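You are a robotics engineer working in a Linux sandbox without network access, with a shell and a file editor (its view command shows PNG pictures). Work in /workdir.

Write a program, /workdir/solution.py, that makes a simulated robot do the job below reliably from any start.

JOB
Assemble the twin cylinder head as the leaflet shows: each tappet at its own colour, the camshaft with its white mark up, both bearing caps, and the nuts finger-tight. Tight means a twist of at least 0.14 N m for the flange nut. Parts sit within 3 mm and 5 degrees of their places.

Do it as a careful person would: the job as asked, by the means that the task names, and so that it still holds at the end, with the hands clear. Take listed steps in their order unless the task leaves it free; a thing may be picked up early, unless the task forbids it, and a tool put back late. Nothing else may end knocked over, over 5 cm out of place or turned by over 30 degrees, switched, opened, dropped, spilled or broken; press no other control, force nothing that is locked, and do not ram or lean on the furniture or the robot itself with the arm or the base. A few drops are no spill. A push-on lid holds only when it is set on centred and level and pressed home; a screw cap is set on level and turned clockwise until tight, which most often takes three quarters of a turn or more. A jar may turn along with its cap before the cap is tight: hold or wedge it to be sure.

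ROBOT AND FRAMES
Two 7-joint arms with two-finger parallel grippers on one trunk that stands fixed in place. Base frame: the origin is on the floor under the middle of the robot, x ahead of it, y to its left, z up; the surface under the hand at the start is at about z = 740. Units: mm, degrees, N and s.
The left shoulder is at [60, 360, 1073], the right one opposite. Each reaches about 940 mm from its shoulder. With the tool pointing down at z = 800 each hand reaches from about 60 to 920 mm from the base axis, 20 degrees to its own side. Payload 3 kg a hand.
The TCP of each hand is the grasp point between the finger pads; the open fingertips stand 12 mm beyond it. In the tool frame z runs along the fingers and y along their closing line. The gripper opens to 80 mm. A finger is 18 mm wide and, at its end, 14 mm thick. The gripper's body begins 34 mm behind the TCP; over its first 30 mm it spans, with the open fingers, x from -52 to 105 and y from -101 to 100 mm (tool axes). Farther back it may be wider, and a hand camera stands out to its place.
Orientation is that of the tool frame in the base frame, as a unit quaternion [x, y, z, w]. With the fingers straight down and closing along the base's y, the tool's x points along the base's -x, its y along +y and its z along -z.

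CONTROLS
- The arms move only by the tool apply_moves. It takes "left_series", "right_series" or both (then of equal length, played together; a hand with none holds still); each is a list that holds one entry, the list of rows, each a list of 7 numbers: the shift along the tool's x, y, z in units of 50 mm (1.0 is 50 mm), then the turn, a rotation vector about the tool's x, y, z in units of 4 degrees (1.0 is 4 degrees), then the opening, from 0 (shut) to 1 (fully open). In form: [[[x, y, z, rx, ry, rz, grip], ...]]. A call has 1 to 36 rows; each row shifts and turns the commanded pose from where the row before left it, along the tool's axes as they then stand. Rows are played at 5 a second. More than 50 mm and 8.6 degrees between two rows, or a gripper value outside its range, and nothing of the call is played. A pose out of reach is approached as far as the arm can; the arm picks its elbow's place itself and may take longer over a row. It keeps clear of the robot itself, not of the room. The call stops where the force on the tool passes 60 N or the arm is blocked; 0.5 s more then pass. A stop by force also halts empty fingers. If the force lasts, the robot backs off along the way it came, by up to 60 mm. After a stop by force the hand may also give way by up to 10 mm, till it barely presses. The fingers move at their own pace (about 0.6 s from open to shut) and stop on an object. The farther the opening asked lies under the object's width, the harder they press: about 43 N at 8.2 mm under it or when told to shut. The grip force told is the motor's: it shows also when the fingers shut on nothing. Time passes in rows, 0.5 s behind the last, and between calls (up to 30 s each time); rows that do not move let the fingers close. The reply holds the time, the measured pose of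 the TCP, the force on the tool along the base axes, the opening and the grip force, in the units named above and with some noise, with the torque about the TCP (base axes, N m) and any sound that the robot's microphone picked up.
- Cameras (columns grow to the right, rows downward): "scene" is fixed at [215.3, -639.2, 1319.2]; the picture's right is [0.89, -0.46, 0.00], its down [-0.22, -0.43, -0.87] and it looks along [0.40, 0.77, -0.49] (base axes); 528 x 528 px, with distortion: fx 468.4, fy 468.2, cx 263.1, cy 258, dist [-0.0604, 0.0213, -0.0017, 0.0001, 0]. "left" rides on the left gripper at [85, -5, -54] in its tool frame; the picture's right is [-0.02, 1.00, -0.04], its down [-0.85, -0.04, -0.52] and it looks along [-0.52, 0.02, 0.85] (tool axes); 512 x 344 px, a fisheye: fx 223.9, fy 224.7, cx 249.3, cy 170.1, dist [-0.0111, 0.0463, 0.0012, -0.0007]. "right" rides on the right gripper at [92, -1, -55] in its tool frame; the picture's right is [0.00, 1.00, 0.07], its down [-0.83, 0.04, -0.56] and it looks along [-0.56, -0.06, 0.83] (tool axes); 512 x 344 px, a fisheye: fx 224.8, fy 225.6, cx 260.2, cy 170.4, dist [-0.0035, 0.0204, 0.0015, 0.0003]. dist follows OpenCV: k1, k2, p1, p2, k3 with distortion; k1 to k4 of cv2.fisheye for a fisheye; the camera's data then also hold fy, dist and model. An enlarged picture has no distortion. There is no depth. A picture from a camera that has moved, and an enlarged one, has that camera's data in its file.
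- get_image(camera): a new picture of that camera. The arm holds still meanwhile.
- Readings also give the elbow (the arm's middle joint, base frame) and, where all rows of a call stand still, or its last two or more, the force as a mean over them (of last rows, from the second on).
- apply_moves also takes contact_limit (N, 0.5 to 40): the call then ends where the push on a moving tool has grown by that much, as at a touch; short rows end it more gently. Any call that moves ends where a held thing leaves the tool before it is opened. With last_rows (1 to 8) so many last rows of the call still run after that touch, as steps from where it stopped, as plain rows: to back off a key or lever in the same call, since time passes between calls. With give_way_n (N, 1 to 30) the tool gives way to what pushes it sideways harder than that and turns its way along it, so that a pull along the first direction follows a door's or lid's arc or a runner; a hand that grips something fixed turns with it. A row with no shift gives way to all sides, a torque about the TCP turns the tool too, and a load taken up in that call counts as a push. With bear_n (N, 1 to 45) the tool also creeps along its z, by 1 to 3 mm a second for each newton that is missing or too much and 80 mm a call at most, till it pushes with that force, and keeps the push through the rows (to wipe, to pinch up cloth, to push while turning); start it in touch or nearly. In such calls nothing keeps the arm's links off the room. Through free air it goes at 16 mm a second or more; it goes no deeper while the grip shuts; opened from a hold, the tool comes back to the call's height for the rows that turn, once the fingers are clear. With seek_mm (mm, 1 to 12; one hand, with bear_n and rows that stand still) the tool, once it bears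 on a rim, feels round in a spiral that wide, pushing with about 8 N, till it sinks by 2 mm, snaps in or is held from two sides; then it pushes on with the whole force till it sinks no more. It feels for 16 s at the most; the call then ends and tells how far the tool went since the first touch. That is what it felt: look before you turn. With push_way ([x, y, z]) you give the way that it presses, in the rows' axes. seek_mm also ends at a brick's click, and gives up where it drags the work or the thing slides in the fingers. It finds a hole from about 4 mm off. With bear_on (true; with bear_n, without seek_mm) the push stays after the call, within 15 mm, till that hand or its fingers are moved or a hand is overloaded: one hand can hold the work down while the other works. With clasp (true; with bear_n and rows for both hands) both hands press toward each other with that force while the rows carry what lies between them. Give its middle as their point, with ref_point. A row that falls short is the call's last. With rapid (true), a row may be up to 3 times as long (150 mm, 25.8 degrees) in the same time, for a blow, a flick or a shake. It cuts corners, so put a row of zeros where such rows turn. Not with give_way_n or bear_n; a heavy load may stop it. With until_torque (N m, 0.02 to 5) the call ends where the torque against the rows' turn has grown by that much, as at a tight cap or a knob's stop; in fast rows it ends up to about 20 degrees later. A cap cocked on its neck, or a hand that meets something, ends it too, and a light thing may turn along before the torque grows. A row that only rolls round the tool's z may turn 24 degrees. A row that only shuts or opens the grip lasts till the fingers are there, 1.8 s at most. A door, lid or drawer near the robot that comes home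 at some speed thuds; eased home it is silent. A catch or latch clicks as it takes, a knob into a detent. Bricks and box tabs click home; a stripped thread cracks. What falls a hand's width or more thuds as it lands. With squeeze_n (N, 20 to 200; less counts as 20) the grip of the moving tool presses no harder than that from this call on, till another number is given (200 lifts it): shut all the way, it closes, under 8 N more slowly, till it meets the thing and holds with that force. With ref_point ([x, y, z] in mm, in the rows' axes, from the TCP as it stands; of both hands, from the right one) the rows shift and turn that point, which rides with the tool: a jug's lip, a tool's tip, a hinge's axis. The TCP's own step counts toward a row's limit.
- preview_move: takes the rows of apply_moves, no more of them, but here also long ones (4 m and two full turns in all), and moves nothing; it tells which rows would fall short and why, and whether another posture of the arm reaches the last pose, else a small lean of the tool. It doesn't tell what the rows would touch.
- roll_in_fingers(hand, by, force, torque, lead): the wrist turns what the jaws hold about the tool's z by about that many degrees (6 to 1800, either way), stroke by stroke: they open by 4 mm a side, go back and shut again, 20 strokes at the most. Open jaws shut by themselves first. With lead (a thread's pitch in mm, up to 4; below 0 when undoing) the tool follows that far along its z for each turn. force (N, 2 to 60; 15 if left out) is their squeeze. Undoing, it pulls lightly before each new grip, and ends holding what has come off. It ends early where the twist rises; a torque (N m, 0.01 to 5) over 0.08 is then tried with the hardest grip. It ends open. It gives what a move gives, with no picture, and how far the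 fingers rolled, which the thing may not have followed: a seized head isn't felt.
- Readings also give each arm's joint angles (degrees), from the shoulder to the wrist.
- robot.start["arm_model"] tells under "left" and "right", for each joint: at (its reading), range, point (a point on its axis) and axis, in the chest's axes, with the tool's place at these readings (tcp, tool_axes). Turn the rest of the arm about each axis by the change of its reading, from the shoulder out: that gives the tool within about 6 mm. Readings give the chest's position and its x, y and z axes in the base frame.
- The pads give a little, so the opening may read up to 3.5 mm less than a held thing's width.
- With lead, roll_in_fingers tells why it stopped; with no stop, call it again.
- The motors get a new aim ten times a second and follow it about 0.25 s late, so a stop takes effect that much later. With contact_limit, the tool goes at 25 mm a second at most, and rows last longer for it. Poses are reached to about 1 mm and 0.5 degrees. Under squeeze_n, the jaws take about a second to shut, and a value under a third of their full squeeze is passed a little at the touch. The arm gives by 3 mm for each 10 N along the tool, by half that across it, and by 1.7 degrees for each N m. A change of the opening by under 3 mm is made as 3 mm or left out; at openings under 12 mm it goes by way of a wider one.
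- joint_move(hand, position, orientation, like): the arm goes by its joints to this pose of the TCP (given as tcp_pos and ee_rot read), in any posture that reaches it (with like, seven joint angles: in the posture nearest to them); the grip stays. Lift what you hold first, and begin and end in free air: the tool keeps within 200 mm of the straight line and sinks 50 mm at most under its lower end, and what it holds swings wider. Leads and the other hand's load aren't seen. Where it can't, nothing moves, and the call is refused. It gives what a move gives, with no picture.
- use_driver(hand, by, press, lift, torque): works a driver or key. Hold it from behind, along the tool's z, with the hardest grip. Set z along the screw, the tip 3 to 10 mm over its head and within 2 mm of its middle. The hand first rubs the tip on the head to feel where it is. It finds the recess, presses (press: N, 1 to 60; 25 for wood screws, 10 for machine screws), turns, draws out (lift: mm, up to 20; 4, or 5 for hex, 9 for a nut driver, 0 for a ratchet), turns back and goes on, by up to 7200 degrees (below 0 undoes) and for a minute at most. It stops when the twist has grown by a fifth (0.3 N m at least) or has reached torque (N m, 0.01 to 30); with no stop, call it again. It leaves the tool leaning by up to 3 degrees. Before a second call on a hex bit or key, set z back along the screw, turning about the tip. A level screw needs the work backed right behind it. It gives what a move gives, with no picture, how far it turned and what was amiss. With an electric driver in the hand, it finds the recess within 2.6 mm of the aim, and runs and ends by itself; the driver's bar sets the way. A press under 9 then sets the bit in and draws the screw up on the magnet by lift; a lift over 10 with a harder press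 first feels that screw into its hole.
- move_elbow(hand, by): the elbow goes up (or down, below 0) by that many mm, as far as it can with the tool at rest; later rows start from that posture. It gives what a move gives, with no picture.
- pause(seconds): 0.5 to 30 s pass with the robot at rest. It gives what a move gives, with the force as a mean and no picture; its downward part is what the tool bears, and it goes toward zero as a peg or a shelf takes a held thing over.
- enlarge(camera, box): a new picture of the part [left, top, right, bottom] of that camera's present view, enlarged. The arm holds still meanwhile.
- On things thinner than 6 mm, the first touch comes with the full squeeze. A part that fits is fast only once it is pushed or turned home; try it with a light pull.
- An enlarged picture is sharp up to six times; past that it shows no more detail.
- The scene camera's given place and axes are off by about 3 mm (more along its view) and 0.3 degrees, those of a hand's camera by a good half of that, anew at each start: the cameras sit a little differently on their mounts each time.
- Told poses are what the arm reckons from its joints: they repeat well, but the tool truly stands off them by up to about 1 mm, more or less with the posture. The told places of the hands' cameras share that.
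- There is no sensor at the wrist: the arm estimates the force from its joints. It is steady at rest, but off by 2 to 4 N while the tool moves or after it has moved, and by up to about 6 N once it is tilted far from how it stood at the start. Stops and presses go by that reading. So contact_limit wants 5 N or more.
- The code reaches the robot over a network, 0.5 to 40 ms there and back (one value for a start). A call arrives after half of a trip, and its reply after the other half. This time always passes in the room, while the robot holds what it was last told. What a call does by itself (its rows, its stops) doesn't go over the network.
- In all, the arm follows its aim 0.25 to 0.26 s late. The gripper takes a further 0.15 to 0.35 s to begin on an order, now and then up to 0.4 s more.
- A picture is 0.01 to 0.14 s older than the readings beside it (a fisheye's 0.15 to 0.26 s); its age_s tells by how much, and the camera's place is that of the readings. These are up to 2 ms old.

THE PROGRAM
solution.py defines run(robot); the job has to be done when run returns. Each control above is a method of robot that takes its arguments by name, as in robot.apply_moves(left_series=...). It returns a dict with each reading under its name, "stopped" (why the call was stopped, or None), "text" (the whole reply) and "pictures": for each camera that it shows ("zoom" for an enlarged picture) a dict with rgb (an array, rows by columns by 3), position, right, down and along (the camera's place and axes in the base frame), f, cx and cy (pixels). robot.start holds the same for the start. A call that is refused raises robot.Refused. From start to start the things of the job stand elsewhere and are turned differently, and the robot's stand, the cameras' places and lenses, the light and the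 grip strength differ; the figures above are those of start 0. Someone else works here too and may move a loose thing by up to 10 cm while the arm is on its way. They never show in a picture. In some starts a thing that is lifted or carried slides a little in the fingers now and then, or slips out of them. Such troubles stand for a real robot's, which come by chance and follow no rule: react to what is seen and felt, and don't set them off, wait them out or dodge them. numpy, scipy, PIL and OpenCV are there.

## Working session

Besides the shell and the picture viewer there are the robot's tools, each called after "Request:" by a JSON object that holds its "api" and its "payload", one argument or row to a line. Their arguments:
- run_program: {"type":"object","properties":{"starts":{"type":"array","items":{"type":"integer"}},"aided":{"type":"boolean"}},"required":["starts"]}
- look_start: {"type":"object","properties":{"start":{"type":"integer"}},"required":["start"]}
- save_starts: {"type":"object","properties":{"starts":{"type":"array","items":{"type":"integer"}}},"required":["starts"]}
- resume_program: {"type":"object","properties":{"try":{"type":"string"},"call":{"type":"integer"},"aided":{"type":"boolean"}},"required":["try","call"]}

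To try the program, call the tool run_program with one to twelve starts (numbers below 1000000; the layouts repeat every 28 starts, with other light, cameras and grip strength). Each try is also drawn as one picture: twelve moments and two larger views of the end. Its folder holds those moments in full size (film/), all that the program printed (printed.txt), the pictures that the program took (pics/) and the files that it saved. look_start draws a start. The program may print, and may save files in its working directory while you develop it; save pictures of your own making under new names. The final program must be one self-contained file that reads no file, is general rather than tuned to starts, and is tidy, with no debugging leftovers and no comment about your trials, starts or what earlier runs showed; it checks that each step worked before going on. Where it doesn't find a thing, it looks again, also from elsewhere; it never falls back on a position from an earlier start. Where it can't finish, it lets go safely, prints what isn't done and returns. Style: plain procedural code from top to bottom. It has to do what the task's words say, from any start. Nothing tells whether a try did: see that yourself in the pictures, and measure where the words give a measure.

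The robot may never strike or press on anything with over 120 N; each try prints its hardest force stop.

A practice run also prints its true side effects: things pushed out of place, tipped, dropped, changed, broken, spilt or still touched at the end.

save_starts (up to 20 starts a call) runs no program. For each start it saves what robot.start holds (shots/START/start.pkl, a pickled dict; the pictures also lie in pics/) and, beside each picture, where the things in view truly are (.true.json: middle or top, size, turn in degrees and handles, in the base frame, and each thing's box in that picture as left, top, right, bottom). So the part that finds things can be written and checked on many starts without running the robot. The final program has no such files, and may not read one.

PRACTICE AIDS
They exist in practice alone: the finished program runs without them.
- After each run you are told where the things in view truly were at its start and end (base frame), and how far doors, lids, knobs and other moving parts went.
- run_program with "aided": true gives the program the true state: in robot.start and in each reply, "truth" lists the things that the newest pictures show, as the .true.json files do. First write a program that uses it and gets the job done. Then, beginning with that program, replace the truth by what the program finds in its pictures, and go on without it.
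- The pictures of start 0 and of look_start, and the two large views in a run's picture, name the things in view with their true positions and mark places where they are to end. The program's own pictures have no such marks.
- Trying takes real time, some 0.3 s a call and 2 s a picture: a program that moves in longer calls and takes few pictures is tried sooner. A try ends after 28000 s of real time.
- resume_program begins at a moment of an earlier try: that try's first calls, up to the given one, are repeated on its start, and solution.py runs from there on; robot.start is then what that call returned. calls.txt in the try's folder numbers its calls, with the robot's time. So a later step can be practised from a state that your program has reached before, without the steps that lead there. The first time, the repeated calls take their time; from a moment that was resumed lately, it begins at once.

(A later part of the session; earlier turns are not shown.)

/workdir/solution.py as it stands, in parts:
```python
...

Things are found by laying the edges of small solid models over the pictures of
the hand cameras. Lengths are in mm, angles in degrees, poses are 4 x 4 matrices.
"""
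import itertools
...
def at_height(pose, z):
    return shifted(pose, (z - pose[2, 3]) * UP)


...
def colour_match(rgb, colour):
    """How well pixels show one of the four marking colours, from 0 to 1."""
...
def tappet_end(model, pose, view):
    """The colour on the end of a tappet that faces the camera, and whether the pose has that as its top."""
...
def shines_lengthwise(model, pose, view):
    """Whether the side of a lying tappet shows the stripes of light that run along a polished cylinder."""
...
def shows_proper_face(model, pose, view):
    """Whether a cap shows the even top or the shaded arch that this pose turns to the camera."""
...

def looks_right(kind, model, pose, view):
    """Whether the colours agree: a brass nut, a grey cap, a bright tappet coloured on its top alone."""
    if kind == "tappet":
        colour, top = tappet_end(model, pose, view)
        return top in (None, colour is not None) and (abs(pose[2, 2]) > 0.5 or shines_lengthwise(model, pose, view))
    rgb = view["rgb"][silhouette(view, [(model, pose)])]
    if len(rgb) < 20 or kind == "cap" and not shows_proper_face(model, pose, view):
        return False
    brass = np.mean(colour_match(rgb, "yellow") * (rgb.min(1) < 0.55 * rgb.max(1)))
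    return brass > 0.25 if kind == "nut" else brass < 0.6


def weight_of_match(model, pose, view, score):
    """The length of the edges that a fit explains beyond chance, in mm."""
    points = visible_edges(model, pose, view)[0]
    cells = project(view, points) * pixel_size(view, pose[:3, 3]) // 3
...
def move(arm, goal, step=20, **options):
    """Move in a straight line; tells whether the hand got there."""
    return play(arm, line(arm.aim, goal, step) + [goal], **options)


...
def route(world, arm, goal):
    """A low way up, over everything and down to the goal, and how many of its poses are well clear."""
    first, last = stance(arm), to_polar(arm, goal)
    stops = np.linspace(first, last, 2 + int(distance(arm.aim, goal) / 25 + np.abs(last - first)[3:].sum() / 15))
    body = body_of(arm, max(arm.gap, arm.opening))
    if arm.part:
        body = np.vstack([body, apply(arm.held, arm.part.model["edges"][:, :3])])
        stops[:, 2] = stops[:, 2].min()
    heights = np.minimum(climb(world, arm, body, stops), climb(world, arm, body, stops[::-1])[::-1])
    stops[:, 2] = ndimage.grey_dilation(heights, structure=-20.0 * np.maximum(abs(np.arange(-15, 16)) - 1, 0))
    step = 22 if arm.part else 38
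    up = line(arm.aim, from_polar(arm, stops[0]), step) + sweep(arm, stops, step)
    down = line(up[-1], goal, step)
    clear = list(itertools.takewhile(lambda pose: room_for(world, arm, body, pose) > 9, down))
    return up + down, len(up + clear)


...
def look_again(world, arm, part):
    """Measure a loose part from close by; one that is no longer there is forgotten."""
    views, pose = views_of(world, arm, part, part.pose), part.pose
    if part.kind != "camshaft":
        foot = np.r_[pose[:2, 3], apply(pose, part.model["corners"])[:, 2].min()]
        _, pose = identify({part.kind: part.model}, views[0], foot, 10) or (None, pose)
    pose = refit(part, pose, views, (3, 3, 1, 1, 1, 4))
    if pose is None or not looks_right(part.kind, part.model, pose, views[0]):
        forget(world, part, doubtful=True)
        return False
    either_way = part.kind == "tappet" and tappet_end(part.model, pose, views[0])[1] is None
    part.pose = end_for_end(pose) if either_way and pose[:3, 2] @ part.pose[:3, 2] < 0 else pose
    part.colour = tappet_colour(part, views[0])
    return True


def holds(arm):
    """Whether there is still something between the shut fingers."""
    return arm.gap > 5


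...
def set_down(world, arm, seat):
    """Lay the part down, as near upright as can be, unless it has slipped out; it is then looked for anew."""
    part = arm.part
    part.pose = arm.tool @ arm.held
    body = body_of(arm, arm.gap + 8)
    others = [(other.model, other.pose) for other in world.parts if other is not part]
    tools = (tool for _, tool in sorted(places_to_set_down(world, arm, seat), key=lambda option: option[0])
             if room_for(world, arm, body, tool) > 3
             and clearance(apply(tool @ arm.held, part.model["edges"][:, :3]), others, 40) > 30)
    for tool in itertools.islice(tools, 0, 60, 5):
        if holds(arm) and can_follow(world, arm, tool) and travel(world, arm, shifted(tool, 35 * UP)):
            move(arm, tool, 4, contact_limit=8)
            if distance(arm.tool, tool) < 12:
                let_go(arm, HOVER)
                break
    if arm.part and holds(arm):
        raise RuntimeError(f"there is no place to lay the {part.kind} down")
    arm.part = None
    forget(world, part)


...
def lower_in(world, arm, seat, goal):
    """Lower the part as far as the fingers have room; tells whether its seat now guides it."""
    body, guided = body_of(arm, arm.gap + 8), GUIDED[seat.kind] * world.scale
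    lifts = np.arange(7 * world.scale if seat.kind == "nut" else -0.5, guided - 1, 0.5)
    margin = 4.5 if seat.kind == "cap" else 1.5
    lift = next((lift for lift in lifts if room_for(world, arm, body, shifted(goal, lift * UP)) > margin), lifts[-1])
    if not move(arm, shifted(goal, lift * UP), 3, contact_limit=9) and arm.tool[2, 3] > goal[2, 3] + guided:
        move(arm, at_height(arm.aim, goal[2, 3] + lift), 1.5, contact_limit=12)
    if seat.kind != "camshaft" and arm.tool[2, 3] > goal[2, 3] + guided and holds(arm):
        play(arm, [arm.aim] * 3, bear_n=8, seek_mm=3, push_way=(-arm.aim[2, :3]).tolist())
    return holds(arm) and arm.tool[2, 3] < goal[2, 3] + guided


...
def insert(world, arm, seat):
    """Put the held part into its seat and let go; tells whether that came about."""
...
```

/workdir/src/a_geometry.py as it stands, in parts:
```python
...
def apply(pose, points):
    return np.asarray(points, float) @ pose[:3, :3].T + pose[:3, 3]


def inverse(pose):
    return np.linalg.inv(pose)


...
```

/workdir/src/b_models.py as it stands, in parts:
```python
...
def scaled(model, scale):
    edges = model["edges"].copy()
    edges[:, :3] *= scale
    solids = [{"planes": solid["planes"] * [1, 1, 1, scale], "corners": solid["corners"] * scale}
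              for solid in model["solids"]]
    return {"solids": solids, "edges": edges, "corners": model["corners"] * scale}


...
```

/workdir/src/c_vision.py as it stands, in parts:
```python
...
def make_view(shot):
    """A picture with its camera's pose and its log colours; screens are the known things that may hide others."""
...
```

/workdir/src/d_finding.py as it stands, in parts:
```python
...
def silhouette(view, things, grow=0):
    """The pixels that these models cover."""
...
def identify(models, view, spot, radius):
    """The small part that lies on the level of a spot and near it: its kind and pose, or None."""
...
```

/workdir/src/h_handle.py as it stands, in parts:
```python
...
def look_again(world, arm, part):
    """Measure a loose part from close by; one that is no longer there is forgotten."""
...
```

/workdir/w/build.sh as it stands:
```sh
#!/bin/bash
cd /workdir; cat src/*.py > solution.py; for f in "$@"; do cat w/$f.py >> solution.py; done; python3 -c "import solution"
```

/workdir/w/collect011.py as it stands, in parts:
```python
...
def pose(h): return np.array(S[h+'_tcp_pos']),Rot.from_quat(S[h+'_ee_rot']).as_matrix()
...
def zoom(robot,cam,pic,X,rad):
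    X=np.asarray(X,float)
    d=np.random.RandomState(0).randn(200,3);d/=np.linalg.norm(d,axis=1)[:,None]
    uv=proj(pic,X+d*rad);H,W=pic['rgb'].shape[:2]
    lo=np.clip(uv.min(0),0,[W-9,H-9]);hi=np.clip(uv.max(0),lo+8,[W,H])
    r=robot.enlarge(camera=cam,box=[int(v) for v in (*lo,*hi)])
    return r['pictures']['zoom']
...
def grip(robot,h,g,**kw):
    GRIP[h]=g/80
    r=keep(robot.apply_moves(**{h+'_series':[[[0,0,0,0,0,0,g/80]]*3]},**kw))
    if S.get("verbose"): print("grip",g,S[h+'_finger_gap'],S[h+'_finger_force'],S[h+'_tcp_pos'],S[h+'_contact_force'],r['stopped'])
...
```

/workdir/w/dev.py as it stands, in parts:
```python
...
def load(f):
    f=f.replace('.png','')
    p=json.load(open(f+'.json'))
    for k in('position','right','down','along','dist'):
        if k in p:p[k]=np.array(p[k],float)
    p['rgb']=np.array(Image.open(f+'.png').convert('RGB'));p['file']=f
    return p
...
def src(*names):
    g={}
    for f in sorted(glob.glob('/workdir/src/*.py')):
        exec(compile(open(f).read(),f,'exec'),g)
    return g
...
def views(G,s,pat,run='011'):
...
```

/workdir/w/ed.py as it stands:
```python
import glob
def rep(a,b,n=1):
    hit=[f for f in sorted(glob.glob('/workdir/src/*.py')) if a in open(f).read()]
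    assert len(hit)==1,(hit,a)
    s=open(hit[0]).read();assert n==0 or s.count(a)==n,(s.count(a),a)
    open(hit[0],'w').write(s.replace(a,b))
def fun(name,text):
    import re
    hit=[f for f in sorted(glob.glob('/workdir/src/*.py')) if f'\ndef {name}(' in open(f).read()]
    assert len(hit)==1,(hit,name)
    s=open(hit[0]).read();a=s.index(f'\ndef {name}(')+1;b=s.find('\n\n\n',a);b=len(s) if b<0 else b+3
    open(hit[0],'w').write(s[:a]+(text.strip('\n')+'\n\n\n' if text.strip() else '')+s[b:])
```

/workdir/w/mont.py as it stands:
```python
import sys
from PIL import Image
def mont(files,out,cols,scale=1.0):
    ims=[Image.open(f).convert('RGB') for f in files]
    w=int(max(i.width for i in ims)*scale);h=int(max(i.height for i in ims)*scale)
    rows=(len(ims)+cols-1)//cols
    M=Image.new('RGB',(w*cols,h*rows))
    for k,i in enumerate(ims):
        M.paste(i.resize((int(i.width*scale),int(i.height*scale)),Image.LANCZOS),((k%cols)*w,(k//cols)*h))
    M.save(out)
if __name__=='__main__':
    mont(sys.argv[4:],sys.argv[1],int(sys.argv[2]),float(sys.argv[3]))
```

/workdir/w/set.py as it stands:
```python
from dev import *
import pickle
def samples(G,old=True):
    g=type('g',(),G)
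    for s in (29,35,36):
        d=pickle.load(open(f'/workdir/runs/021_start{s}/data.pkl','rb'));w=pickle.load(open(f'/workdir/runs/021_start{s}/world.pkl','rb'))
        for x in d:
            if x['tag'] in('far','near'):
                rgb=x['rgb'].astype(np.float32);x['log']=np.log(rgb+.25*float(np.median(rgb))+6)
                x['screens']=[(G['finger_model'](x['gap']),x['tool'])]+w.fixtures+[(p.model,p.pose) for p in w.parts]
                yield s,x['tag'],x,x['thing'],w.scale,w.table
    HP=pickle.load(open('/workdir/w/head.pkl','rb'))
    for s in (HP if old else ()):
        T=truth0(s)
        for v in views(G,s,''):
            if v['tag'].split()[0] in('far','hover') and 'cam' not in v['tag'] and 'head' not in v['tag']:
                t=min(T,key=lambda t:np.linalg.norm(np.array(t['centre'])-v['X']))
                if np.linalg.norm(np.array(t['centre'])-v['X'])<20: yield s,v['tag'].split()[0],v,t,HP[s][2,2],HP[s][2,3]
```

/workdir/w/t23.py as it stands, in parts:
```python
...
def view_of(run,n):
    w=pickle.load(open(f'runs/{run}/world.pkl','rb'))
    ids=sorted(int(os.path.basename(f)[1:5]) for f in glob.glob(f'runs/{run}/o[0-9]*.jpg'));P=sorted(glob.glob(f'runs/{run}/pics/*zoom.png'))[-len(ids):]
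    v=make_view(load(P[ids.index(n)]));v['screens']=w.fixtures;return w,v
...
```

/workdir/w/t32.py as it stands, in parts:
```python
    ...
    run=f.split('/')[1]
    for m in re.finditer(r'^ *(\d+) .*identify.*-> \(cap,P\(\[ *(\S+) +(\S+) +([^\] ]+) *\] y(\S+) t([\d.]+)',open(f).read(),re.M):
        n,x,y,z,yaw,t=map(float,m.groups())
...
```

```bash
cd /workdir && cat > w/t38.py <<'E'
import numpy as np,sys
L=np.load(sys.argv[1]+'/twist.npy')
for n in np.unique(L[:,0]):
    A=L[L[:,0]==n]; segs=np.split(A,np.nonzero(np.diff(np.sign(A[:,1])))[0]+1); R=[]
    for s in segs:
        if s[0,1]<0: continue
        ok=~np.isnan(s[:,4]); y=np.interp(s[:,2],s[ok,2],s[ok,4]); R.append(np.c_[y,s[:,3],s[:,5]-s[:,5].min()])
    R=np.vstack(R); base=R[R[:,0]<-30,1].mean()
    print('nut',n,'free-running torque %.3f'%base)
    for lo in range(-32,8,4):
        m=(R[:,0]>=lo)&(R[:,0]<lo+4)
        if m.any(): print('  angle %3d..%3d from where it was left: %.3f +- %.3f (n=%d) gap +%.2f'%(lo,lo+4,R[m,1].mean(),R[m,1].std()/np.sqrt(m.sum()),m.sum(),R[m,2].mean()))
    for lo,hi in ((.1,.35),(.35,.65),(.65,2)):
        m=(R[:,2]>=lo)&(R[:,2]<hi); print('  gap',lo,hi,'%.3f +- %.3f'%(R[m,1].mean(),R[m,1].std()/np.sqrt(m.sum())),m.sum())
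E
python3 w/t38.py runs/039_start198
```

```text
nut 0.0 free-running torque -0.126
  angle -32..-28 from where it was left: -0.118 +- 0.032 (n=15) gap +0.00
  angle -28..-24 from where it was left: -0.136 +- 0.030 (n=17) gap +0.00
  angle -24..-20 from where it was left: -0.172 +- 0.023 (n=16) gap +0.00
  angle -20..-16 from where it was left: -0.156 +- 0.019 (n=15) gap +0.00
  angle -16..-12 from where it was left: -0.098 +- 0.020 (n=18) gap +0.00
  angle -12.. -8 from where it was left: -0.030 +- 0.009 (n=17) gap +0.00
  angle  -8.. -4 from where it was left: 0.017 +- 0.017 (n=19) gap +0.01
  angle  -4..  0 from where it was left: 0.069 +- 0.019 (n=25) gap +0.13
  angle   0..  4 from where it was left: 0.030 +- 0.010 (n=59) gap +0.61
  gap 0.1 0.35 0.067 +- 0.015 38
  gap 0.35 0.65 0.058 +- 0.012 22
  gap 0.65 2 -0.013 +- 0.014 26
nut 2.0 free-running torque -0.121
  angle -32..-28 from where it was left: -0.142 +- 0.008 (n=19) gap +0.00
  angle -28..-24 from where it was left: -0.162 +- 0.014 (n=15) gap +0.00
  angle -24..-20 from where it was left: -0.118 +- 0.022 (n=17) gap +0.00
  angle -20..-16 from where it was left: -0.062 +- 0.023 (n=19) gap +0.00
  angle -16..-12 from where it was left: -0.064 +- 0.029 (n=14) gap +0.00
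  angle -12.. -8 from where it was left: 0.018 +- 0.024 (n=16) gap +0.01
  angle  -8.. -4 from where it was left: 0.068 +- 0.019 (n=20) gap +0.08
  angle  -4..  0 from where it was left: 0.109 +- 0.014 (n=27) gap +0.17
  angle   0..  4 from where it was left: 0.119 +- 0.013 (n=54) gap +0.65
  gap 0.1 0.35 0.100 +- 0.011 49
  gap 0.35 0.65 0.145 +- 0.018 22
  gap 0.65 2 0.092 +- 0.020 26
```

```bash
cd /workdir && python3 - <<'E'
import sys; sys.path.insert(0,'w')
from ed import *
rep('''        raise RuntimeError(f"there is no place to lay the {part.kind} down")
    arm.part = None
''','''        raise RuntimeError(f"there is no place to lay the {part.kind} down")
    print(f"A {part.kind}", "has slipped out of the fingers." if arm.part else "was laid down for a new grip.")
    arm.part = None
''')
rep('''    if pose is None or not looks_right(part.kind, part.model, pose, views[0]):
''','''    if pose is None or not looks_right(part.kind, part.model, pose, views[0]):
        print(f"A {part.kind} does not show where it was seen before.")
''')
rep('''        if arm.part:
            move(arm, at_height(arm.aim, world.table)''','''        if arm.part and holds(arm):
            move(arm, at_height(arm.aim, world.table)''')
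rep('''Things are found by laying the edges of small solid models over the pictures of
the hand cameras. Lengths are in mm, angles in degrees, poses are 4 x 4 matrices.
''','''Things are found by laying the edges of small solid models over the pictures of the hand
cameras. Each part is measured where it lies, again in the fingers and once more in its
seat; one that is lost on the way is looked for anew. The job itself stands at the end.
Lengths are in mm, angles in degrees, poses are 4 x 4 matrices.
''')
rep('''        guided and holds(arm)''','''        guided and holds(arm)''') if False else None
E
w/build.sh; awk 'length>120{print FILENAME":"FNR": "length}' solution.py; grep -n "open(\|pickle\|truth\|_log" solution.py; wc solution.py; md5sum solution.py; cp -r src w/src_040
```

```text
 1940 11906 91498 solution.py
9377a36fcf6c4458603b5e706f67fa1e  solution.py
```

Request:
{"api": "run_program", "payload": {
  "starts": [203,204,205,206]
}}

```text
start 203: the program ran to its end; ended at 1414 s after 576 calls; force stops 0; side effects: none; picture: runs/040_start203/film.png
truly, at the start (base frame, mm): red tappet middle [747.0, 303.0, 744.0], turned -12.0 degrees; yellow tappet middle [664.0, 363.0, 744.0], turned -150.0 degrees; green tappet middle [587.0, 248.0, 744.0], turned 165.0 degrees; blue tappet middle [520.0, 221.0, 744.0], turned -64.0 degrees; camshaft middle [544.0, 23.0, 766.0], turned -95.0 degrees; bearing cap middle [782.0, -264.0, 740.0], turned 121.0 degrees; bearing cap middle [528.0, -358.0, 740.0], turned 116.0 degrees; flange nut middle [498.0, -235.0, 738.0], turned 77.0 degrees; flange nut middle [609.0, -405.0, 738.0], turned 87.0 degrees; flange nut middle [671.0, -279.0, 738.0], turned 99.0 degrees; flange nut middle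 [622.0, -340.0, 738.0], turned 107.0 degrees
truly, at the end (base frame, mm): red tappet middle [728.0, 55.0, 829.0], turned -109.0 degrees; yellow tappet middle [723.0, 12.0, 829.0], turned -150.0 degrees; green tappet middle [719.0, -31.0, 829.0], turned 166.0 degrees; blue tappet middle [715.0, -74.0, 829.0], turned -70.0 degrees; camshaft middle [723.0, 7.0, 858.0], turned -95.0 degrees; bearing cap middle [712.0, -111.0, 868.0], turned 84.0 degrees; bearing cap middle [732.0, 93.0, 868.0], turned -96.0 degrees; flange nut middle [742.0, -114.0, 885.0], turned -103.0 degrees; flange nut middle [701.0, 96.0, 885.0], turned 122.0 degrees; flange nut middle [761.0, 90.0, 885.0], turned 2.0 degrees; flange nut middle [682.0, -109.0, 885.0], turned -58.0 degrees
A cap has slipped out of the fingers.
A nut does not show where it was seen before.
The cylinder head is assembled.

start 204: the program ran to its end; ended at 1465 s after 620 calls; force stops 0; side effects: none; picture: runs/040_start204/film.png
truly, at the start (base frame, mm): red tappet middle [474.0, 258.0, 754.0], turned 104.0 degrees; yellow tappet middle [588.0, 324.0, 754.0], turned -106.0 degrees; green tappet middle [499.0, 339.0, 754.0], turned 94.0 degrees; blue tappet middle [343.0, 280.0, 754.0], turned 1.0 degrees; camshaft middle [406.0, 125.0, 773.0], turned -87.0 degrees; bearing cap middle [587.0, -67.0, 750.0], turned -21.0 degrees; bearing cap middle [588.0, -208.0, 750.0], turned -109.0 degrees; flange nut middle [364.0, -3.0, 748.0], turned 176.0 degrees; flange nut middle [566.0, -317.0, 748.0], turned 138.0 degrees; flange nut middle [466.0, -26.0, 748.0], turned -102.0 degrees; flange nut middle [420.0, -94.0, 748.0], turned -108.0 degrees; leaflet middle [833.0, 115.0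, 874.0], turned -100.0 degrees
truly, at the end (base frame, mm): red tappet middle [584.0, 178.0, 830.0], turned 9.0 degrees; yellow tappet middle [586.0, 140.0, 830.0], turned -147.0 degrees; green tappet middle [587.0, 101.0, 830.0], turned 103.0 degrees; blue tappet middle [589.0, 62.0, 830.0], turned 78.0 degrees; camshaft middle [586.0, 134.0, 857.0], turned -87.0 degrees; bearing cap middle [582.0, 213.0, 866.0], turned -88.0 degrees; bearing cap middle [591.0, 28.0, 866.0], turned 92.0 degrees; flange nut middle [555.0, 211.0, 881.0], turned -135.0 degrees; flange nut middle [619.0, 29.0, 881.0], turned 179.0 degrees; flange nut middle [564.0, 26.0, 881.0], turned -59.0 degrees; flange nut middle [610.0, 214.0, 881.0], turned -59.0 degrees
A cap does not show where it was seen before.
A cap has slipped out of the fingers.
A cap does not show where it was seen before.
The cylinder head is assembled.

start 205: the program ran to its end; ended at 1461 s after 585 calls; force stops 0; side effects: none; picture: runs/040_start205/film.png
truly, at the start (base frame, mm): red tappet middle [656.0, 565.0, 746.0], turned 36.0 degrees; yellow tappet middle [557.0, 436.0, 746.0], turned 13.0 degrees; green tappet middle [423.0, 512.0, 746.0], turned -14.0 degrees; blue tappet middle [410.0, 453.0, 746.0], turned 158.0 degrees; camshaft middle [503.0, 235.0, 765.0], turned -77.0 degrees; bearing cap middle [609.0, 81.0, 742.0], turned 15.0 degrees; bearing cap middle [712.0, -12.0, 742.0], turned 84.0 degrees; flange nut middle [482.0, 60.0, 740.0], turned -150.0 degrees; flange nut middle [512.0, -3.0, 740.0], turned -131.0 degrees; flange nut middle [580.0, -19.0, 740.0], turned -35.0 degrees; flange nut middle [525.0, -144.0, 740.0], turned -124.0 degrees
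truly, at the end (base frame, mm): red tappet middle [669.0, 318.0, 822.0], turned -94.0 degrees; yellow tappet middle [678.0, 280.0, 822.0], turned 7.0 degrees; green tappet middle [686.0, 242.0, 822.0], turned -15.0 degrees; blue tappet middle [695.0, 204.0, 822.0], turned 156.0 degrees; camshaft middle [679.0, 274.0, 848.0], turned -77.0 degrees; bearing cap middle [662.0, 351.0, 857.0], turned 102.0 degrees; bearing cap middle [702.0, 171.0, 857.0], turned 103.0 degrees; flange nut middle [635.0, 346.0, 873.0], turned 84.0 degrees; flange nut middle [688.0, 357.0, 873.0], turned 97.0 degrees; flange nut middle [729.0, 177.0, 873.0], turned -161.0 degrees; flange nut middle [675.0, 165.0, 873.0], turned -56.0 degrees
A nut does not show where it was seen before.
The cylinder head is assembled.

start 206: the program ran to its end; ended at 1511 s after 636 calls; force stops 0; side effects: none; picture: runs/040_start206/film.png
truly, at the start (base frame, mm): red tappet middle [554.0, 349.0, 744.0], turned 35.0 degrees; yellow tappet middle [450.0, 335.0, 744.0], turned 22.0 degrees; green tappet middle [649.0, 387.0, 744.0], turned -120.0 degrees; blue tappet middle [485.0, 430.0, 744.0], turned -36.0 degrees; camshaft middle [550.0, 158.0, 764.0], turned -76.0 degrees; bearing cap middle [668.0, -9.0, 741.0], turned -172.0 degrees; bearing cap middle [815.0, -201.0, 741.0], turned 5.0 degrees; flange nut middle [721.0, -155.0, 739.0], turned -148.0 degrees; flange nut middle [547.0, -78.0, 739.0], turned 61.0 degrees; flange nut middle [522.0, 12.0, 739.0], turned -77.0 degrees; flange nut middle [677.0, -117.0, 739.0], turned -107.0 degrees
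truly, at the end (base frame, mm): red tappet middle [714.0, 244.0, 820.0], turned 107.0 degrees; yellow tappet middle [723.0, 207.0, 820.0], turned 22.0 degrees; green tappet middle [732.0, 169.0, 820.0], turned -122.0 degrees; blue tappet middle [742.0, 131.0, 820.0], turned -38.0 degrees; camshaft middle [725.0, 201.0, 846.0], turned -76.0 degrees; bearing cap middle [706.0, 277.0, 855.0], turned -77.0 degrees; bearing cap middle [749.0, 99.0, 855.0], turned 103.0 degrees; flange nut middle [724.0, 92.0, 871.0], turned -38.0 degrees; flange nut middle [680.0, 271.0, 871.0], turned 158.0 degrees; flange nut middle [732.0, 284.0, 871.0], turned 23.0 degrees; flange nut middle [776.0, 105.0, 871.0], turned 22.0 degrees
A cap was laid down for a new grip.
A nut does not show where it was seen before.
A nut does not show where it was seen before.
A nut does not show where it was seen before.
The cylinder head is assembled.
```

```bash
cd /workdir && w/build.sh debug quick
```

```text
(no output)
```

Request:
{"api": "run_program", "payload": {
  "starts": [206,204],
  "aided": true
}}

```text
start 206: the program ran to its end; ended at 602 s after 368 calls; force stops 0; side effects: none; picture: runs/041_start206/film.png
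truly, at the start (base frame, mm): red tappet middle [554.0, 349.0, 744.0], turned 35.0 degrees; yellow tappet middle [450.0, 335.0, 744.0], turned 22.0 degrees; green tappet middle [649.0, 387.0, 744.0], turned -120.0 degrees; blue tappet middle [485.0, 430.0, 744.0], turned -36.0 degrees; camshaft middle [550.0, 158.0, 764.0], turned -76.0 degrees; bearing cap middle [668.0, -9.0, 741.0], turned -172.0 degrees; bearing cap middle [815.0, -201.0, 741.0], turned 5.0 degrees; flange nut middle [721.0, -155.0, 739.0], turned -148.0 degrees; flange nut middle [547.0, -78.0, 739.0], turned 61.0 degrees; flange nut middle [522.0, 12.0, 739.0], turned -77.0 degrees; flange nut middle [677.0, -117.0, 739.0], turned -107.0 degrees
truly, at the end (base frame, mm): red tappet middle [714.0, 244.0, 820.0], turned 107.0 degrees; yellow tappet middle [723.0, 207.0, 820.0], turned 21.0 degrees; green tappet middle [732.0, 169.0, 820.0], turned -122.0 degrees; blue tappet middle [742.0, 131.0, 820.0], turned -37.0 degrees; camshaft middle [725.0, 201.0, 846.0], turned -76.0 degrees; bearing cap middle [705.0, 277.0, 855.0], turned -76.0 degrees; bearing cap middle [749.0, 98.0, 855.0], turned 104.0 degrees; flange nut middle [724.0, 92.0, 878.0], turned -137.0 degrees; flange nut middle [680.0, 271.0, 878.0], turned 59.0 degrees; flange nut middle [732.0, 284.0, 878.0], turned -76.0 degrees; flange nut middle [776.0, 105.0, 878.0], turned -106.0 degrees
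A cap was laid down for a new grip.
A nut does not show where it was seen before.
The cylinder head is assembled.
TRUE tap4 1.6/0 cam1 1.6/0 cap2 1.1/0 nut4 8.3/0
real 549 cpu 123 line_up@197 look_again@293 pick@293

start 204: the program ran to its end; ended at 533 s after 313 calls; force stops 0; side effects: none; picture: runs/041_start204/film.png
truly, at the start (base frame, mm): red tappet middle [474.0, 258.0, 754.0], turned 104.0 degrees; yellow tappet middle [588.0, 324.0, 754.0], turned -106.0 degrees; green tappet middle [499.0, 339.0, 754.0], turned 94.0 degrees; blue tappet middle [343.0, 280.0, 754.0], turned 1.0 degrees; camshaft middle [406.0, 125.0, 773.0], turned -87.0 degrees; bearing cap middle [587.0, -67.0, 750.0], turned -21.0 degrees; bearing cap middle [588.0, -208.0, 750.0], turned -109.0 degrees; flange nut middle [364.0, -3.0, 748.0], turned 176.0 degrees; flange nut middle [566.0, -317.0, 748.0], turned 138.0 degrees; flange nut middle [466.0, -26.0, 748.0], turned -102.0 degrees; flange nut middle [420.0, -94.0, 748.0], turned -108.0 degrees; leaflet middle [833.0, 115.0, 874.0], turned -100.0 degrees
truly, at the end (base frame, mm): red tappet middle [584.0, 178.0, 830.0], turned 18.0 degrees; yellow tappet middle [586.0, 139.0, 830.0], turned -142.0 degrees; green tappet middle [588.0, 101.0, 830.0], turned 91.0 degrees; blue tappet middle [590.0, 62.0, 830.0], turned 78.0 degrees; camshaft middle [586.0, 134.0, 857.0], turned -87.0 degrees; bearing cap middle [591.0, 27.0, 866.0], turned -86.0 degrees; bearing cap middle [582.0, 213.0, 866.0], turned 93.0 degrees; flange nut middle [564.0, 26.0, 888.0], turned -177.0 degrees; flange nut middle [619.0, 29.0, 888.0], turned 141.0 degrees; flange nut middle [555.0, 211.0, 888.0],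 turned -102.0 degrees; flange nut middle [610.0, 214.0, 888.0], turned -102.0 degrees
The cylinder head is assembled.
TRUE tap4 1.8/0 cam1 0.3/0 cap2 1.1/0 nut4 6.1/0
real 469 cpu 88 travel@288
```

```bash
cd /workdir && for s in 206 204; do grep "identify.*nut\|look_again.*False\|find_long\|search_head" runs/041_start$s/debug.txt | grep -v " 10 -> (" | grep -v "> True" | sed 's/  */ /g' | cut -c1-170; echo; done; grep -c "look_again.*-> False" runs/03[3678]_*/debug.txt | grep -v ":[01]"
```

```text
 32 41 find_long_thing [558.26 153.81 760. ] 70 -> (P([551.4 144.3 760.8] y-76.2 t0.0),0.48) 
 34 41 find_long_thing [551.4 144.25 732. ] 100 -> (P([550.9 144.1 731.7] y-76.4 t0.0),0.74) 
 37 41 identify [551.01 -72.29 732. ] 30 -> (nut,P([545.1 -78. 738.8] y31.3 t0.1)) [1.7s]
 40 41 identify [528.45 16.39 732. ] 30 -> (nut,P([520.1 12.5 738.8] y15.4 t0.1)) [1.6s]
 44 41 identify [604.3 59.31 732. ] 30 -> (nut,P([592.5 90.8 740.1] y13.7 t95.2)) [1.4s]
 65 84 identify [ 685.08 -116.93 732. ] 30 -> (nut,P([ 676.6 -116.4 738.8] y16.0 t0.3)) [1.5s]
 293 471 look_again left {nut P([592.5 90.8 740.1] y13.7 t95.2) False None} -> False [1.3s]
 307 484 search_head 
 316 508 <search_head -> None [1.0s]
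 320 515 identify [ 720.18 -153.39 732. ] 30 -> (nut,P([ 718.3 -155.7 738.7] y1.3 t0.0)) [2.2s]

 29 30 find_long_thing [401.43 136.11 771.16] 70 -> (P([407. 111.9 772.2] y-87.1 t0.0),0.51) 
 31 30 find_long_thing [407.18 111.79 743.16] 100 -> (P([406.8 111.9 742.8] y92.7 t0.0),0.76) 
 35 30 identify [423.91 -88.68 743.16] 30 -> (nut,P([419.5 -91.7 749.9] y42.3 t0.1)) [1.4s]
 36 30 identify [373.35 -0.05 743.16] 30 -> (nut,P([364.9 -1.5 750. ] y27.0 t0.2)) [1.7s]
 37 30 identify [467.75 -22.51 743.16] 30 -> (nut,P([465.4 -24.5 749.9] y46.8 t0.1)) [1.5s]
 56 67 identify [ 571.95 -314.87 743.16] 30 -> (nut,P([ 566.2 -315.6 749.9] y45.4 t0.1)) [2.4s]

runs/038_start202/debug.txt:2
```

```bash
cd /workdir && cat w/t22.py | head -50; grep "identify.* 30 -> (nut.* t\([1-9][0-9]\|1[0-9][0-9]\)\.[0-9]" runs/0[234]*/debug.txt | sed 's/  */ /g; s/debug.txt//; s/identify.*->//' | cut -c6-100 | tail -50
```

```text
from set import *
from multiprocessing import Pool
G=src();globals().update(G);cv2.setNumThreads(1)
M0=dict(tappet=tappet_model(),cap=cap_model(),nut=nut_model())
S=[x for x in samples(G,'old' in sys.argv) if sys.argv[1] in x[3]['name'] or sys.argv[1]=='all']
def one(i):
    s,tag,v,t,sc,tab=S[i];models={k:scaled(m,sc) for k,m in M0.items()}
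    return identify(models,v,np.r_[np.array(t['centre'][:2])+(5,-4),tab],30 if tag=='far' else 10)
if __name__=='__main__':
    for (s,tag,v,t,sc,tab),r in zip(S,Pool(2).map(one,range(len(S)))):
        if not(r and r[0] in t['name'] and np.linalg.norm(r[1][:3,3]-t['centre'])<4.5 and abs(angle_between(r[1][:3,2],UP)-t['tilt'])<20): print(s,tag,t['name'],t['tilt'],r and (r[0],r[1][:3,3]-t['centre'],r[1][2,2]))
    print(len(S))
    import os
    w=pickle.load(open('runs/024_start36/world.pkl','rb'))
    ids=sorted(int(os.path.basename(f)[1:5]) for f in glob.glob('runs/024_start36/o0*.jpg'));P=sorted(glob.glob('runs/024_start36/pics/*zoom.png'))[-len(ids):]
    for n,c in((75,(655,222)),(78,(631,405)),(84,(631,405)),(129,(491,412)),(135,(491,412))):
        v=make_view(load(P[ids.index(n)]));v['screens']=w.fixtures;r=identify({'tappet':w.models['tappet']},v,np.r_[c,w.table],10);print(n,r and r[1][:3,2:].T.ravel())
027_start94/: 41 43  (nut,P([584.3 126.4 738.6] y13.8 t95.6)) [1.5s]
027_start94/: 43 43  (nut,P([565.7 202.1 738.6] y14.0 t94.3)) [1.5s]
027_start94/: 147 221  (nut,P([587.8 113.2 738.6] y14.0 t95.8)) [1.5s]
027_start94/: 148 221  (nut,P([577.7 154. 738.6] y14.1 t95.0)) [1.5s]
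027_start94/: 252 411  (nut,P([596.4 78.5 738.6] y14.1 t94.4)) [1.7s]
027_start94/: 253 411  (nut,P([577. 157.8 738.6] y14.0 t94.0)) [1.7s]
027_start94/: 256 411  (nut,P([561.8 218.4 738.6] y14.2 t95.7)) [1.6s]
027_start95/: 54 65  (nut,P([610.8 -12.5 741.3] y45.0 t180.0)) [1.6s]
028_start114/: 112 200  (nut,P([ 466.5 -245.8 748.6] y-89.9 t91.1)) [1.5s]
028_start114/: 116 200  (nut,P([463.4 10.1 748.6] y-5.0 t97.0)) [1.1s]
028_start115/: 41 46  (nut,P([575.4 204.7 754.2] y0.5 t94.3)) [1.4s]
028_start116/: 53 68  (nut,P([ 428.9 -298.7 744. ] y-0.0 t180.0)) [1.5s]
028_start116/: 97 139  (nut,P([ 359. -111. 745.6] y-4.0 t94.3)) [1.4s]
028_start96/: 38 37  (nut,P([454.8 -33.1 759.4] y-178.5 t87.2)) [1.6s]
028_start97/: 525 960  (nut,P([ 712.7 -548.3 756.1] y148.1 t96.6)) [1.6s]
029_start113/: 113 188  (nut,P([532. 165.5 743.1] y11.4 t95.6)) [1.4s]
029_start116/: 53 68  (nut,P([ 428.9 -298.7 743.6] y15.0 t180.0)) [1.3s]
029_start118/: 403 655  (nut,P([ 447.3 -537.4 748.2] y142.8 t98.2)) [1.3s]
029_start118/: 416 683  (nut,P([ 447.6 -537.4 748.1] y144.6 t96.0)) [1.4s]
029_start118/: 434 724  (nut,P([ 581.1 -109.1 747.4] y30.0 t180.0)) [1.3s]
029_start120/: 39 31  (nut,P([433.8 107.5 750.4] y2.8 t94.2)) [1.5s]
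029_start120/: 545 1050  (nut,P([431. 159.4 750.4] y2.7 t94.3)) [1.3s]
029_start120/: 605 1158  (nut,P([ 567.1 -316.5 749. ] y0.0 t180.0)) [1.5s]
029_start96/: 37 37  (nut,P([454.9 -32.9 759.4] y-178.5 t87.3)) [1.3s]
030_start141/: 216 367  (nut,P([687.8 -38.9 738. ] y-102.8 t101.0)) [1.2s]
030_start141/: 395 1139  (nut,P([687.6 -39.1 738.9] y-104.2 t101.5)) [1.3s]
030_start141/: 413 1177  (nut,P([ 579.2 -111.1 738.2] y0.0 t180.0)) [1.4s]
030_start141/: 444 1218  (nut,P([ 581.4 -111. 738.2] y30.0 t180.0)) [1.3s]
030_start141/: 475 1258  (nut,P([ 579.7 -111.1 738.2] y-0.0 t180.0)) [1.2s]
030_start141/: 506 1295  (nut,P([ 579.1 -109.8 738.2] y15.0 t180.0)) [1.4s]
030_start143/: 40 45  (nut,P([575.3 165.8 753.2] y0.5 t94.5)) [1.4s]
030_start143/: 41 45  (nut,P([575.9 150. 753.2] y0.6 t92.3)) [1.4s]
030_start143/: 60 89  (nut,P([ 707.3 -122.2 751.9] y30.0 t179.9)) [1.5s]
030_start149/: 37 41  (nut,P([548.7 153.9 742. ] y12.5 t95.8)) [1.6s]
031_start143/: 35 44  (nut,P([576.1 119.1 753.5] y0.4 t94.1)) [1.1s]
032_start143/: 38 44  (nut,P([575.5 148.8 753.2] y0.5 t93.7)) [1.0s]
033_start145/: 402 1031  (nut,P([ 526.9 -267.3 740.4] y-120.3 t92.5)) [1.3s]
033_start150/: 334 963  (nut,P([698.1 -80.8 742.1] y14.5 t93.8)) [1.4s]
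033_start152/: 51 70  (nut,P([ 586.7 -246.3 752.8] y30.0 t180.0)) [1.4s]
036_start152/: 52 69  (nut,P([ 586.4 -246.7 752.8] y15.0 t179.9)) [1.4s]
036_start169/: 393 1041  (nut,P([ 688.4 -240.2 740. ] y0.0 t180.0)) [1.3s]
036_start172/: 55 77  (nut,P([ 430.3 -297. 745.5] y45.0 t180.0)) [1.3s]
037_start176/: 44 30  (nut,P([434.2 112.7 750.4] y2.6 t94.2)) [1.4s]
038_start177/: 38 42  (nut,P([545.8 173. 739.9] y12.5 t93.9)) [1.4s]
038_start179/: 49 61  (nut,P([609.7 -12.8 741.1] y45.0 t180.0)) [1.5s]
038_start179/: 317 759  (nut,P([486.9 32. 741. ] y15.0 t180.0)) [1.5s]
038_start180/: 53 70  (nut,P([ 587.1 -244.3 753.1] y-0.0 t179.9)) [1.5s]
038_start202/: 38 40  (nut,P([ 464.8 -334.8 746.4] y-31.0 t95.0)) [1.5s]
038_start202/: 39 40  (nut,P([ 506.8 -264.8 746.5] y-30.9 t96.0)) [1.5s]
041_start206/: 44 41  (nut,P([592.5 90.8 740.1] y13.7 t95.2)) [1.4s]
```

```bash
cd /workdir && rm -f w/m.png; python3 w/mont.py w/m.png 3 0.9 runs/041_start206/o0044.jpg runs/038_start202/o0038.jpg runs/037_start176/o0044.jpg runs/038_start179/o0049.jpg runs/038_start180/o0053.jpg runs/036_start172/o0055.jpg
```

```text
(no output)
```

View /workdir/w/m.png

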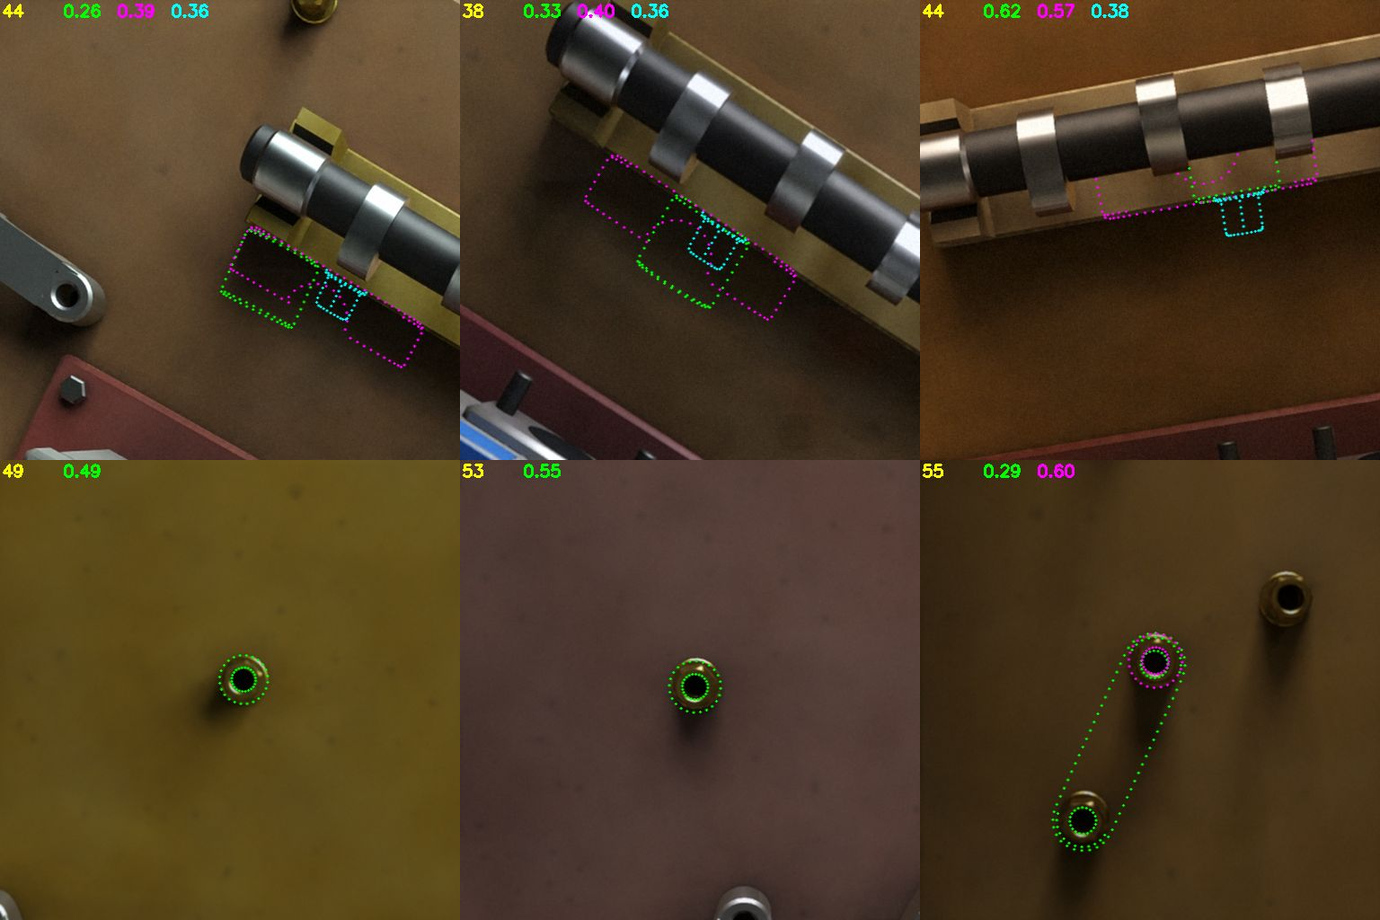

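```bash
cd /workdir && head -c 1300 w/set.py; cat > w/t39.py <<'E'
from set import *
import re,os
from multiprocessing import Pool
G=src();globals().update(G);cv2.setNumThreads(1)
jobs=[]
for d in sorted(glob.glob('runs/0[34]*')+glob.glob('runs/02[789]*')):
    if not os.path.exists(d+'/world.pkl'): continue
    ids=sorted(int(os.path.basename(f)[1:5]) for f in glob.glob(d+'/o[0-9]*.jpg'));P=sorted(glob.glob(d+'/pics/*zoom.png'),key=lambda f:int(os.path.basename(f).split('_')[0]))
    if len(P)!=len(ids): continue
    for k,l in enumerate(open(d+'/debug.txt')):
        m=re.match(r'\s*(\d+).*identify +\[(.*?)\] (\d+) -> \(nut,P\(\[(.*?)\] y\S+ t(\S+?)\)',l)
        if m and (10<float(m[5]) or k%4==0): jobs.append((d,int(m[1]),P[ids.index(int(m[1]))],np.array(m[4].split(),float),float(m[2].split()[2]),int(m[3])))
def one(j):
    d,n,f,p,z,r=j; w=pickle.load(open(d+'/world.pkl','rb')); v=make_view(load(f)); v['screens']=w.fixtures; M=w.models['nut']
    q=identify({'nut':M},v,np.r_[p[:2],z],6)
    if not q: return None
    x=v['log'][silhouette(v,[(scaled(M,0.7),q[1])])].mean(1)
    rest=apply(inverse(w.rest),p) if w.rest is not None else [999]*3
    return round(float(x.std()),3),d[5:],n,r,round(float(q[1][2,2]),1),'REST' if abs(rest[0])<115 and abs(rest[1])<36 else ''
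if __name__=='__main__':
    R=sorted(r for r in Pool(2).map(one,jobs) if r); print(len(jobs),len(R))
    for r in R[:42]: print(*r)
    print([r for r in R[42:] if r[-1]]); print(np.percentile([r[0] for r in R],[25,50,75]))
E
python3 w/t39.py
```

```text
from dev import *
import pickle
def samples(G,old=True):
    g=type('g',(),G)
    for s in (29,35,36):
        d=pickle.load(open(f'/workdir/runs/021_start{s}/data.pkl','rb'));w=pickle.load(open(f'/workdir/runs/021_start{s}/world.pkl','rb'))
        for x in d:
            if x['tag'] in('far','near'):
                rgb=x['rgb'].astype(np.float32);x['log']=np.log(rgb+.25*float(np.median(rgb))+6)
                x['screens']=[(G['finger_model'](x['gap']),x['tool'])]+w.fixtures+[(p.model,p.pose) for p in w.parts]
                yield s,x['tag'],x,x['thing'],w.scale,w.table
    HP=pickle.load(open('/workdir/w/head.pkl','rb'))
    for s in (HP if old else ()):
        T=truth0(s)
        for v in views(G,s,''):
            if v['tag'].split()[0] in('far','hover') and 'cam' not in v['tag'] and 'head' not in v['tag']:
                t=min(T,key=lambda t:np.linalg.norm(np.array(t['centre'])-v['X']))
                if np.linalg.norm(np.array(t['centre'])-v['X'])<20: yield s,v['tag'].split()[0],v,t,HP[s][2,2],HP[s][2,3]
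222 211
0.054 030_start143 41 30 -0.1 REST
0.057 031_start143 35 30 -0.1 REST
0.059 032_start143 38 30 -0.1 REST
0.066 038_start202 38 30 -0.1 REST
0.067 038_start177 38 30 -0.1 REST
0.068 029_start120 545 30 -0.1 REST
0.07 038_start202 39 30 -0.1 REST
0.071 027_start94 147 30 -0.1 REST
0.073 027_start94 256 30 -0.1 REST
0.073 041_start206 44 30 -0.1 REST
0.074 030_start143 40 30 -0.1 REST
0.083 028_start96 38 30 -0.1 REST
0.087 029_start120 39 30 -0.1 REST
0.091 028_start114 116 30 -0.1 REST
0.091 037_start176 44 30 -0.1 REST
0.109 027_start90 295 30 -0.1 
0.181 028_start114 112 30 -0.0 
0.196 029_start118 409 10 -0.1 
0.197 027_start84 402 30 -0.2 
0.243 029_start118 412 10 -0.1 
0.252 033_start150 334 30 -0.1 
0.256 029_start118 403 30 -0.1 
0.268 029_start118 406 10 -0.1 
0.271 027_start89 559 30 -0.0 
0.284 029_start118 419 10 -0.2 
0.301 030_start143 193 10 1.0 
0.301 032_start143 200 10 1.0 
0.302 028_start115 271 10 1.0 
0.302 030_start149 301 10 1.0 
0.304 038_start198 343 10 1.0 
0.308 032_start147 292 10 1.0 
0.318 038_start177 291 10 1.0 
0.323 027_start90 497 30 -0.2 
0.325 038_start199 235 10 1.0 
0.327 027_start95 33 30 1.0 
0.331 036_start170 314 10 1.0 
0.332 032_start141 34 30 1.0 
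0.334 030_start141 34 30 1.0 
0.336 028_start115 252 10 1.0 
0.338 028_start97 525 30 -0.1 
0.34 030_start144 303 10 1.0 
0.35 033_start153 212 10 1.0 
[]
[0.37 0.43 0.49]
```

```bash
cd /workdir && python3 - <<'E'
import sys; sys.path.insert(0,'w')
from ed import *
fun('looks_right','''
def looks_right(kind, model, pose, view):
    """Whether the colours agree: a gleaming brass nut, a grey cap, a bright tappet coloured on its top alone."""
    if kind == "tappet":
        colour, top = tappet_end(model, pose, view)
        return top in (None, colour is not None) and (abs(pose[2, 2]) > 0.5 or shines_lengthwise(model, pose, view))
    rgb = view["rgb"][silhouette(view, [(model, pose)])]
    core = view["log"][silhouette(view, [(scaled(model, 0.7), pose)])]
    if len(core) < 10:
        return False
    brass = np.mean(colour_match(rgb, "yellow") * (rgb.min(1) < 0.55 * rgb.max(1)))
    if kind == "cap":
        return brass < 0.6 and shows_proper_face(model, pose, view)
    return brass > 0.25 and core.mean(1).std() > 0.13 if kind == "nut" else brass < 0.6
''')
rep('''    if kind == "cap":
        return brass < 0.6 and shows_proper_face(model, pose, view)
    return brass > 0.25 and core.mean(1).std() > 0.13 if kind == "nut" else brass < 0.6
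''','''    if kind == "nut":
        return brass > 0.25 and core.mean(1).std() > 0.13
    return brass < 0.6 and (kind == "camshaft" or shows_proper_face(model, pose, view))
''')
E
w/build.sh; python3 w/t22.py nut 2>&1 | head -8; w/build.sh; md5sum solution.py; rm -rf w/src_042; cp -r src w/src_042
```

```text
35
75 None
78 [  0.54   0.84   0.01 633.67 405.06 757.31]
84 [  0.54   0.84   0.01 633.57 404.89 757.  ]
129 [  0.49   0.87  -0.02 494.16 410.58 757.43]
135 [  0.5    0.87   0.01 494.29 412.64 757.41]
2f209387e74ae1581662bc0db9414500  solution.py
```

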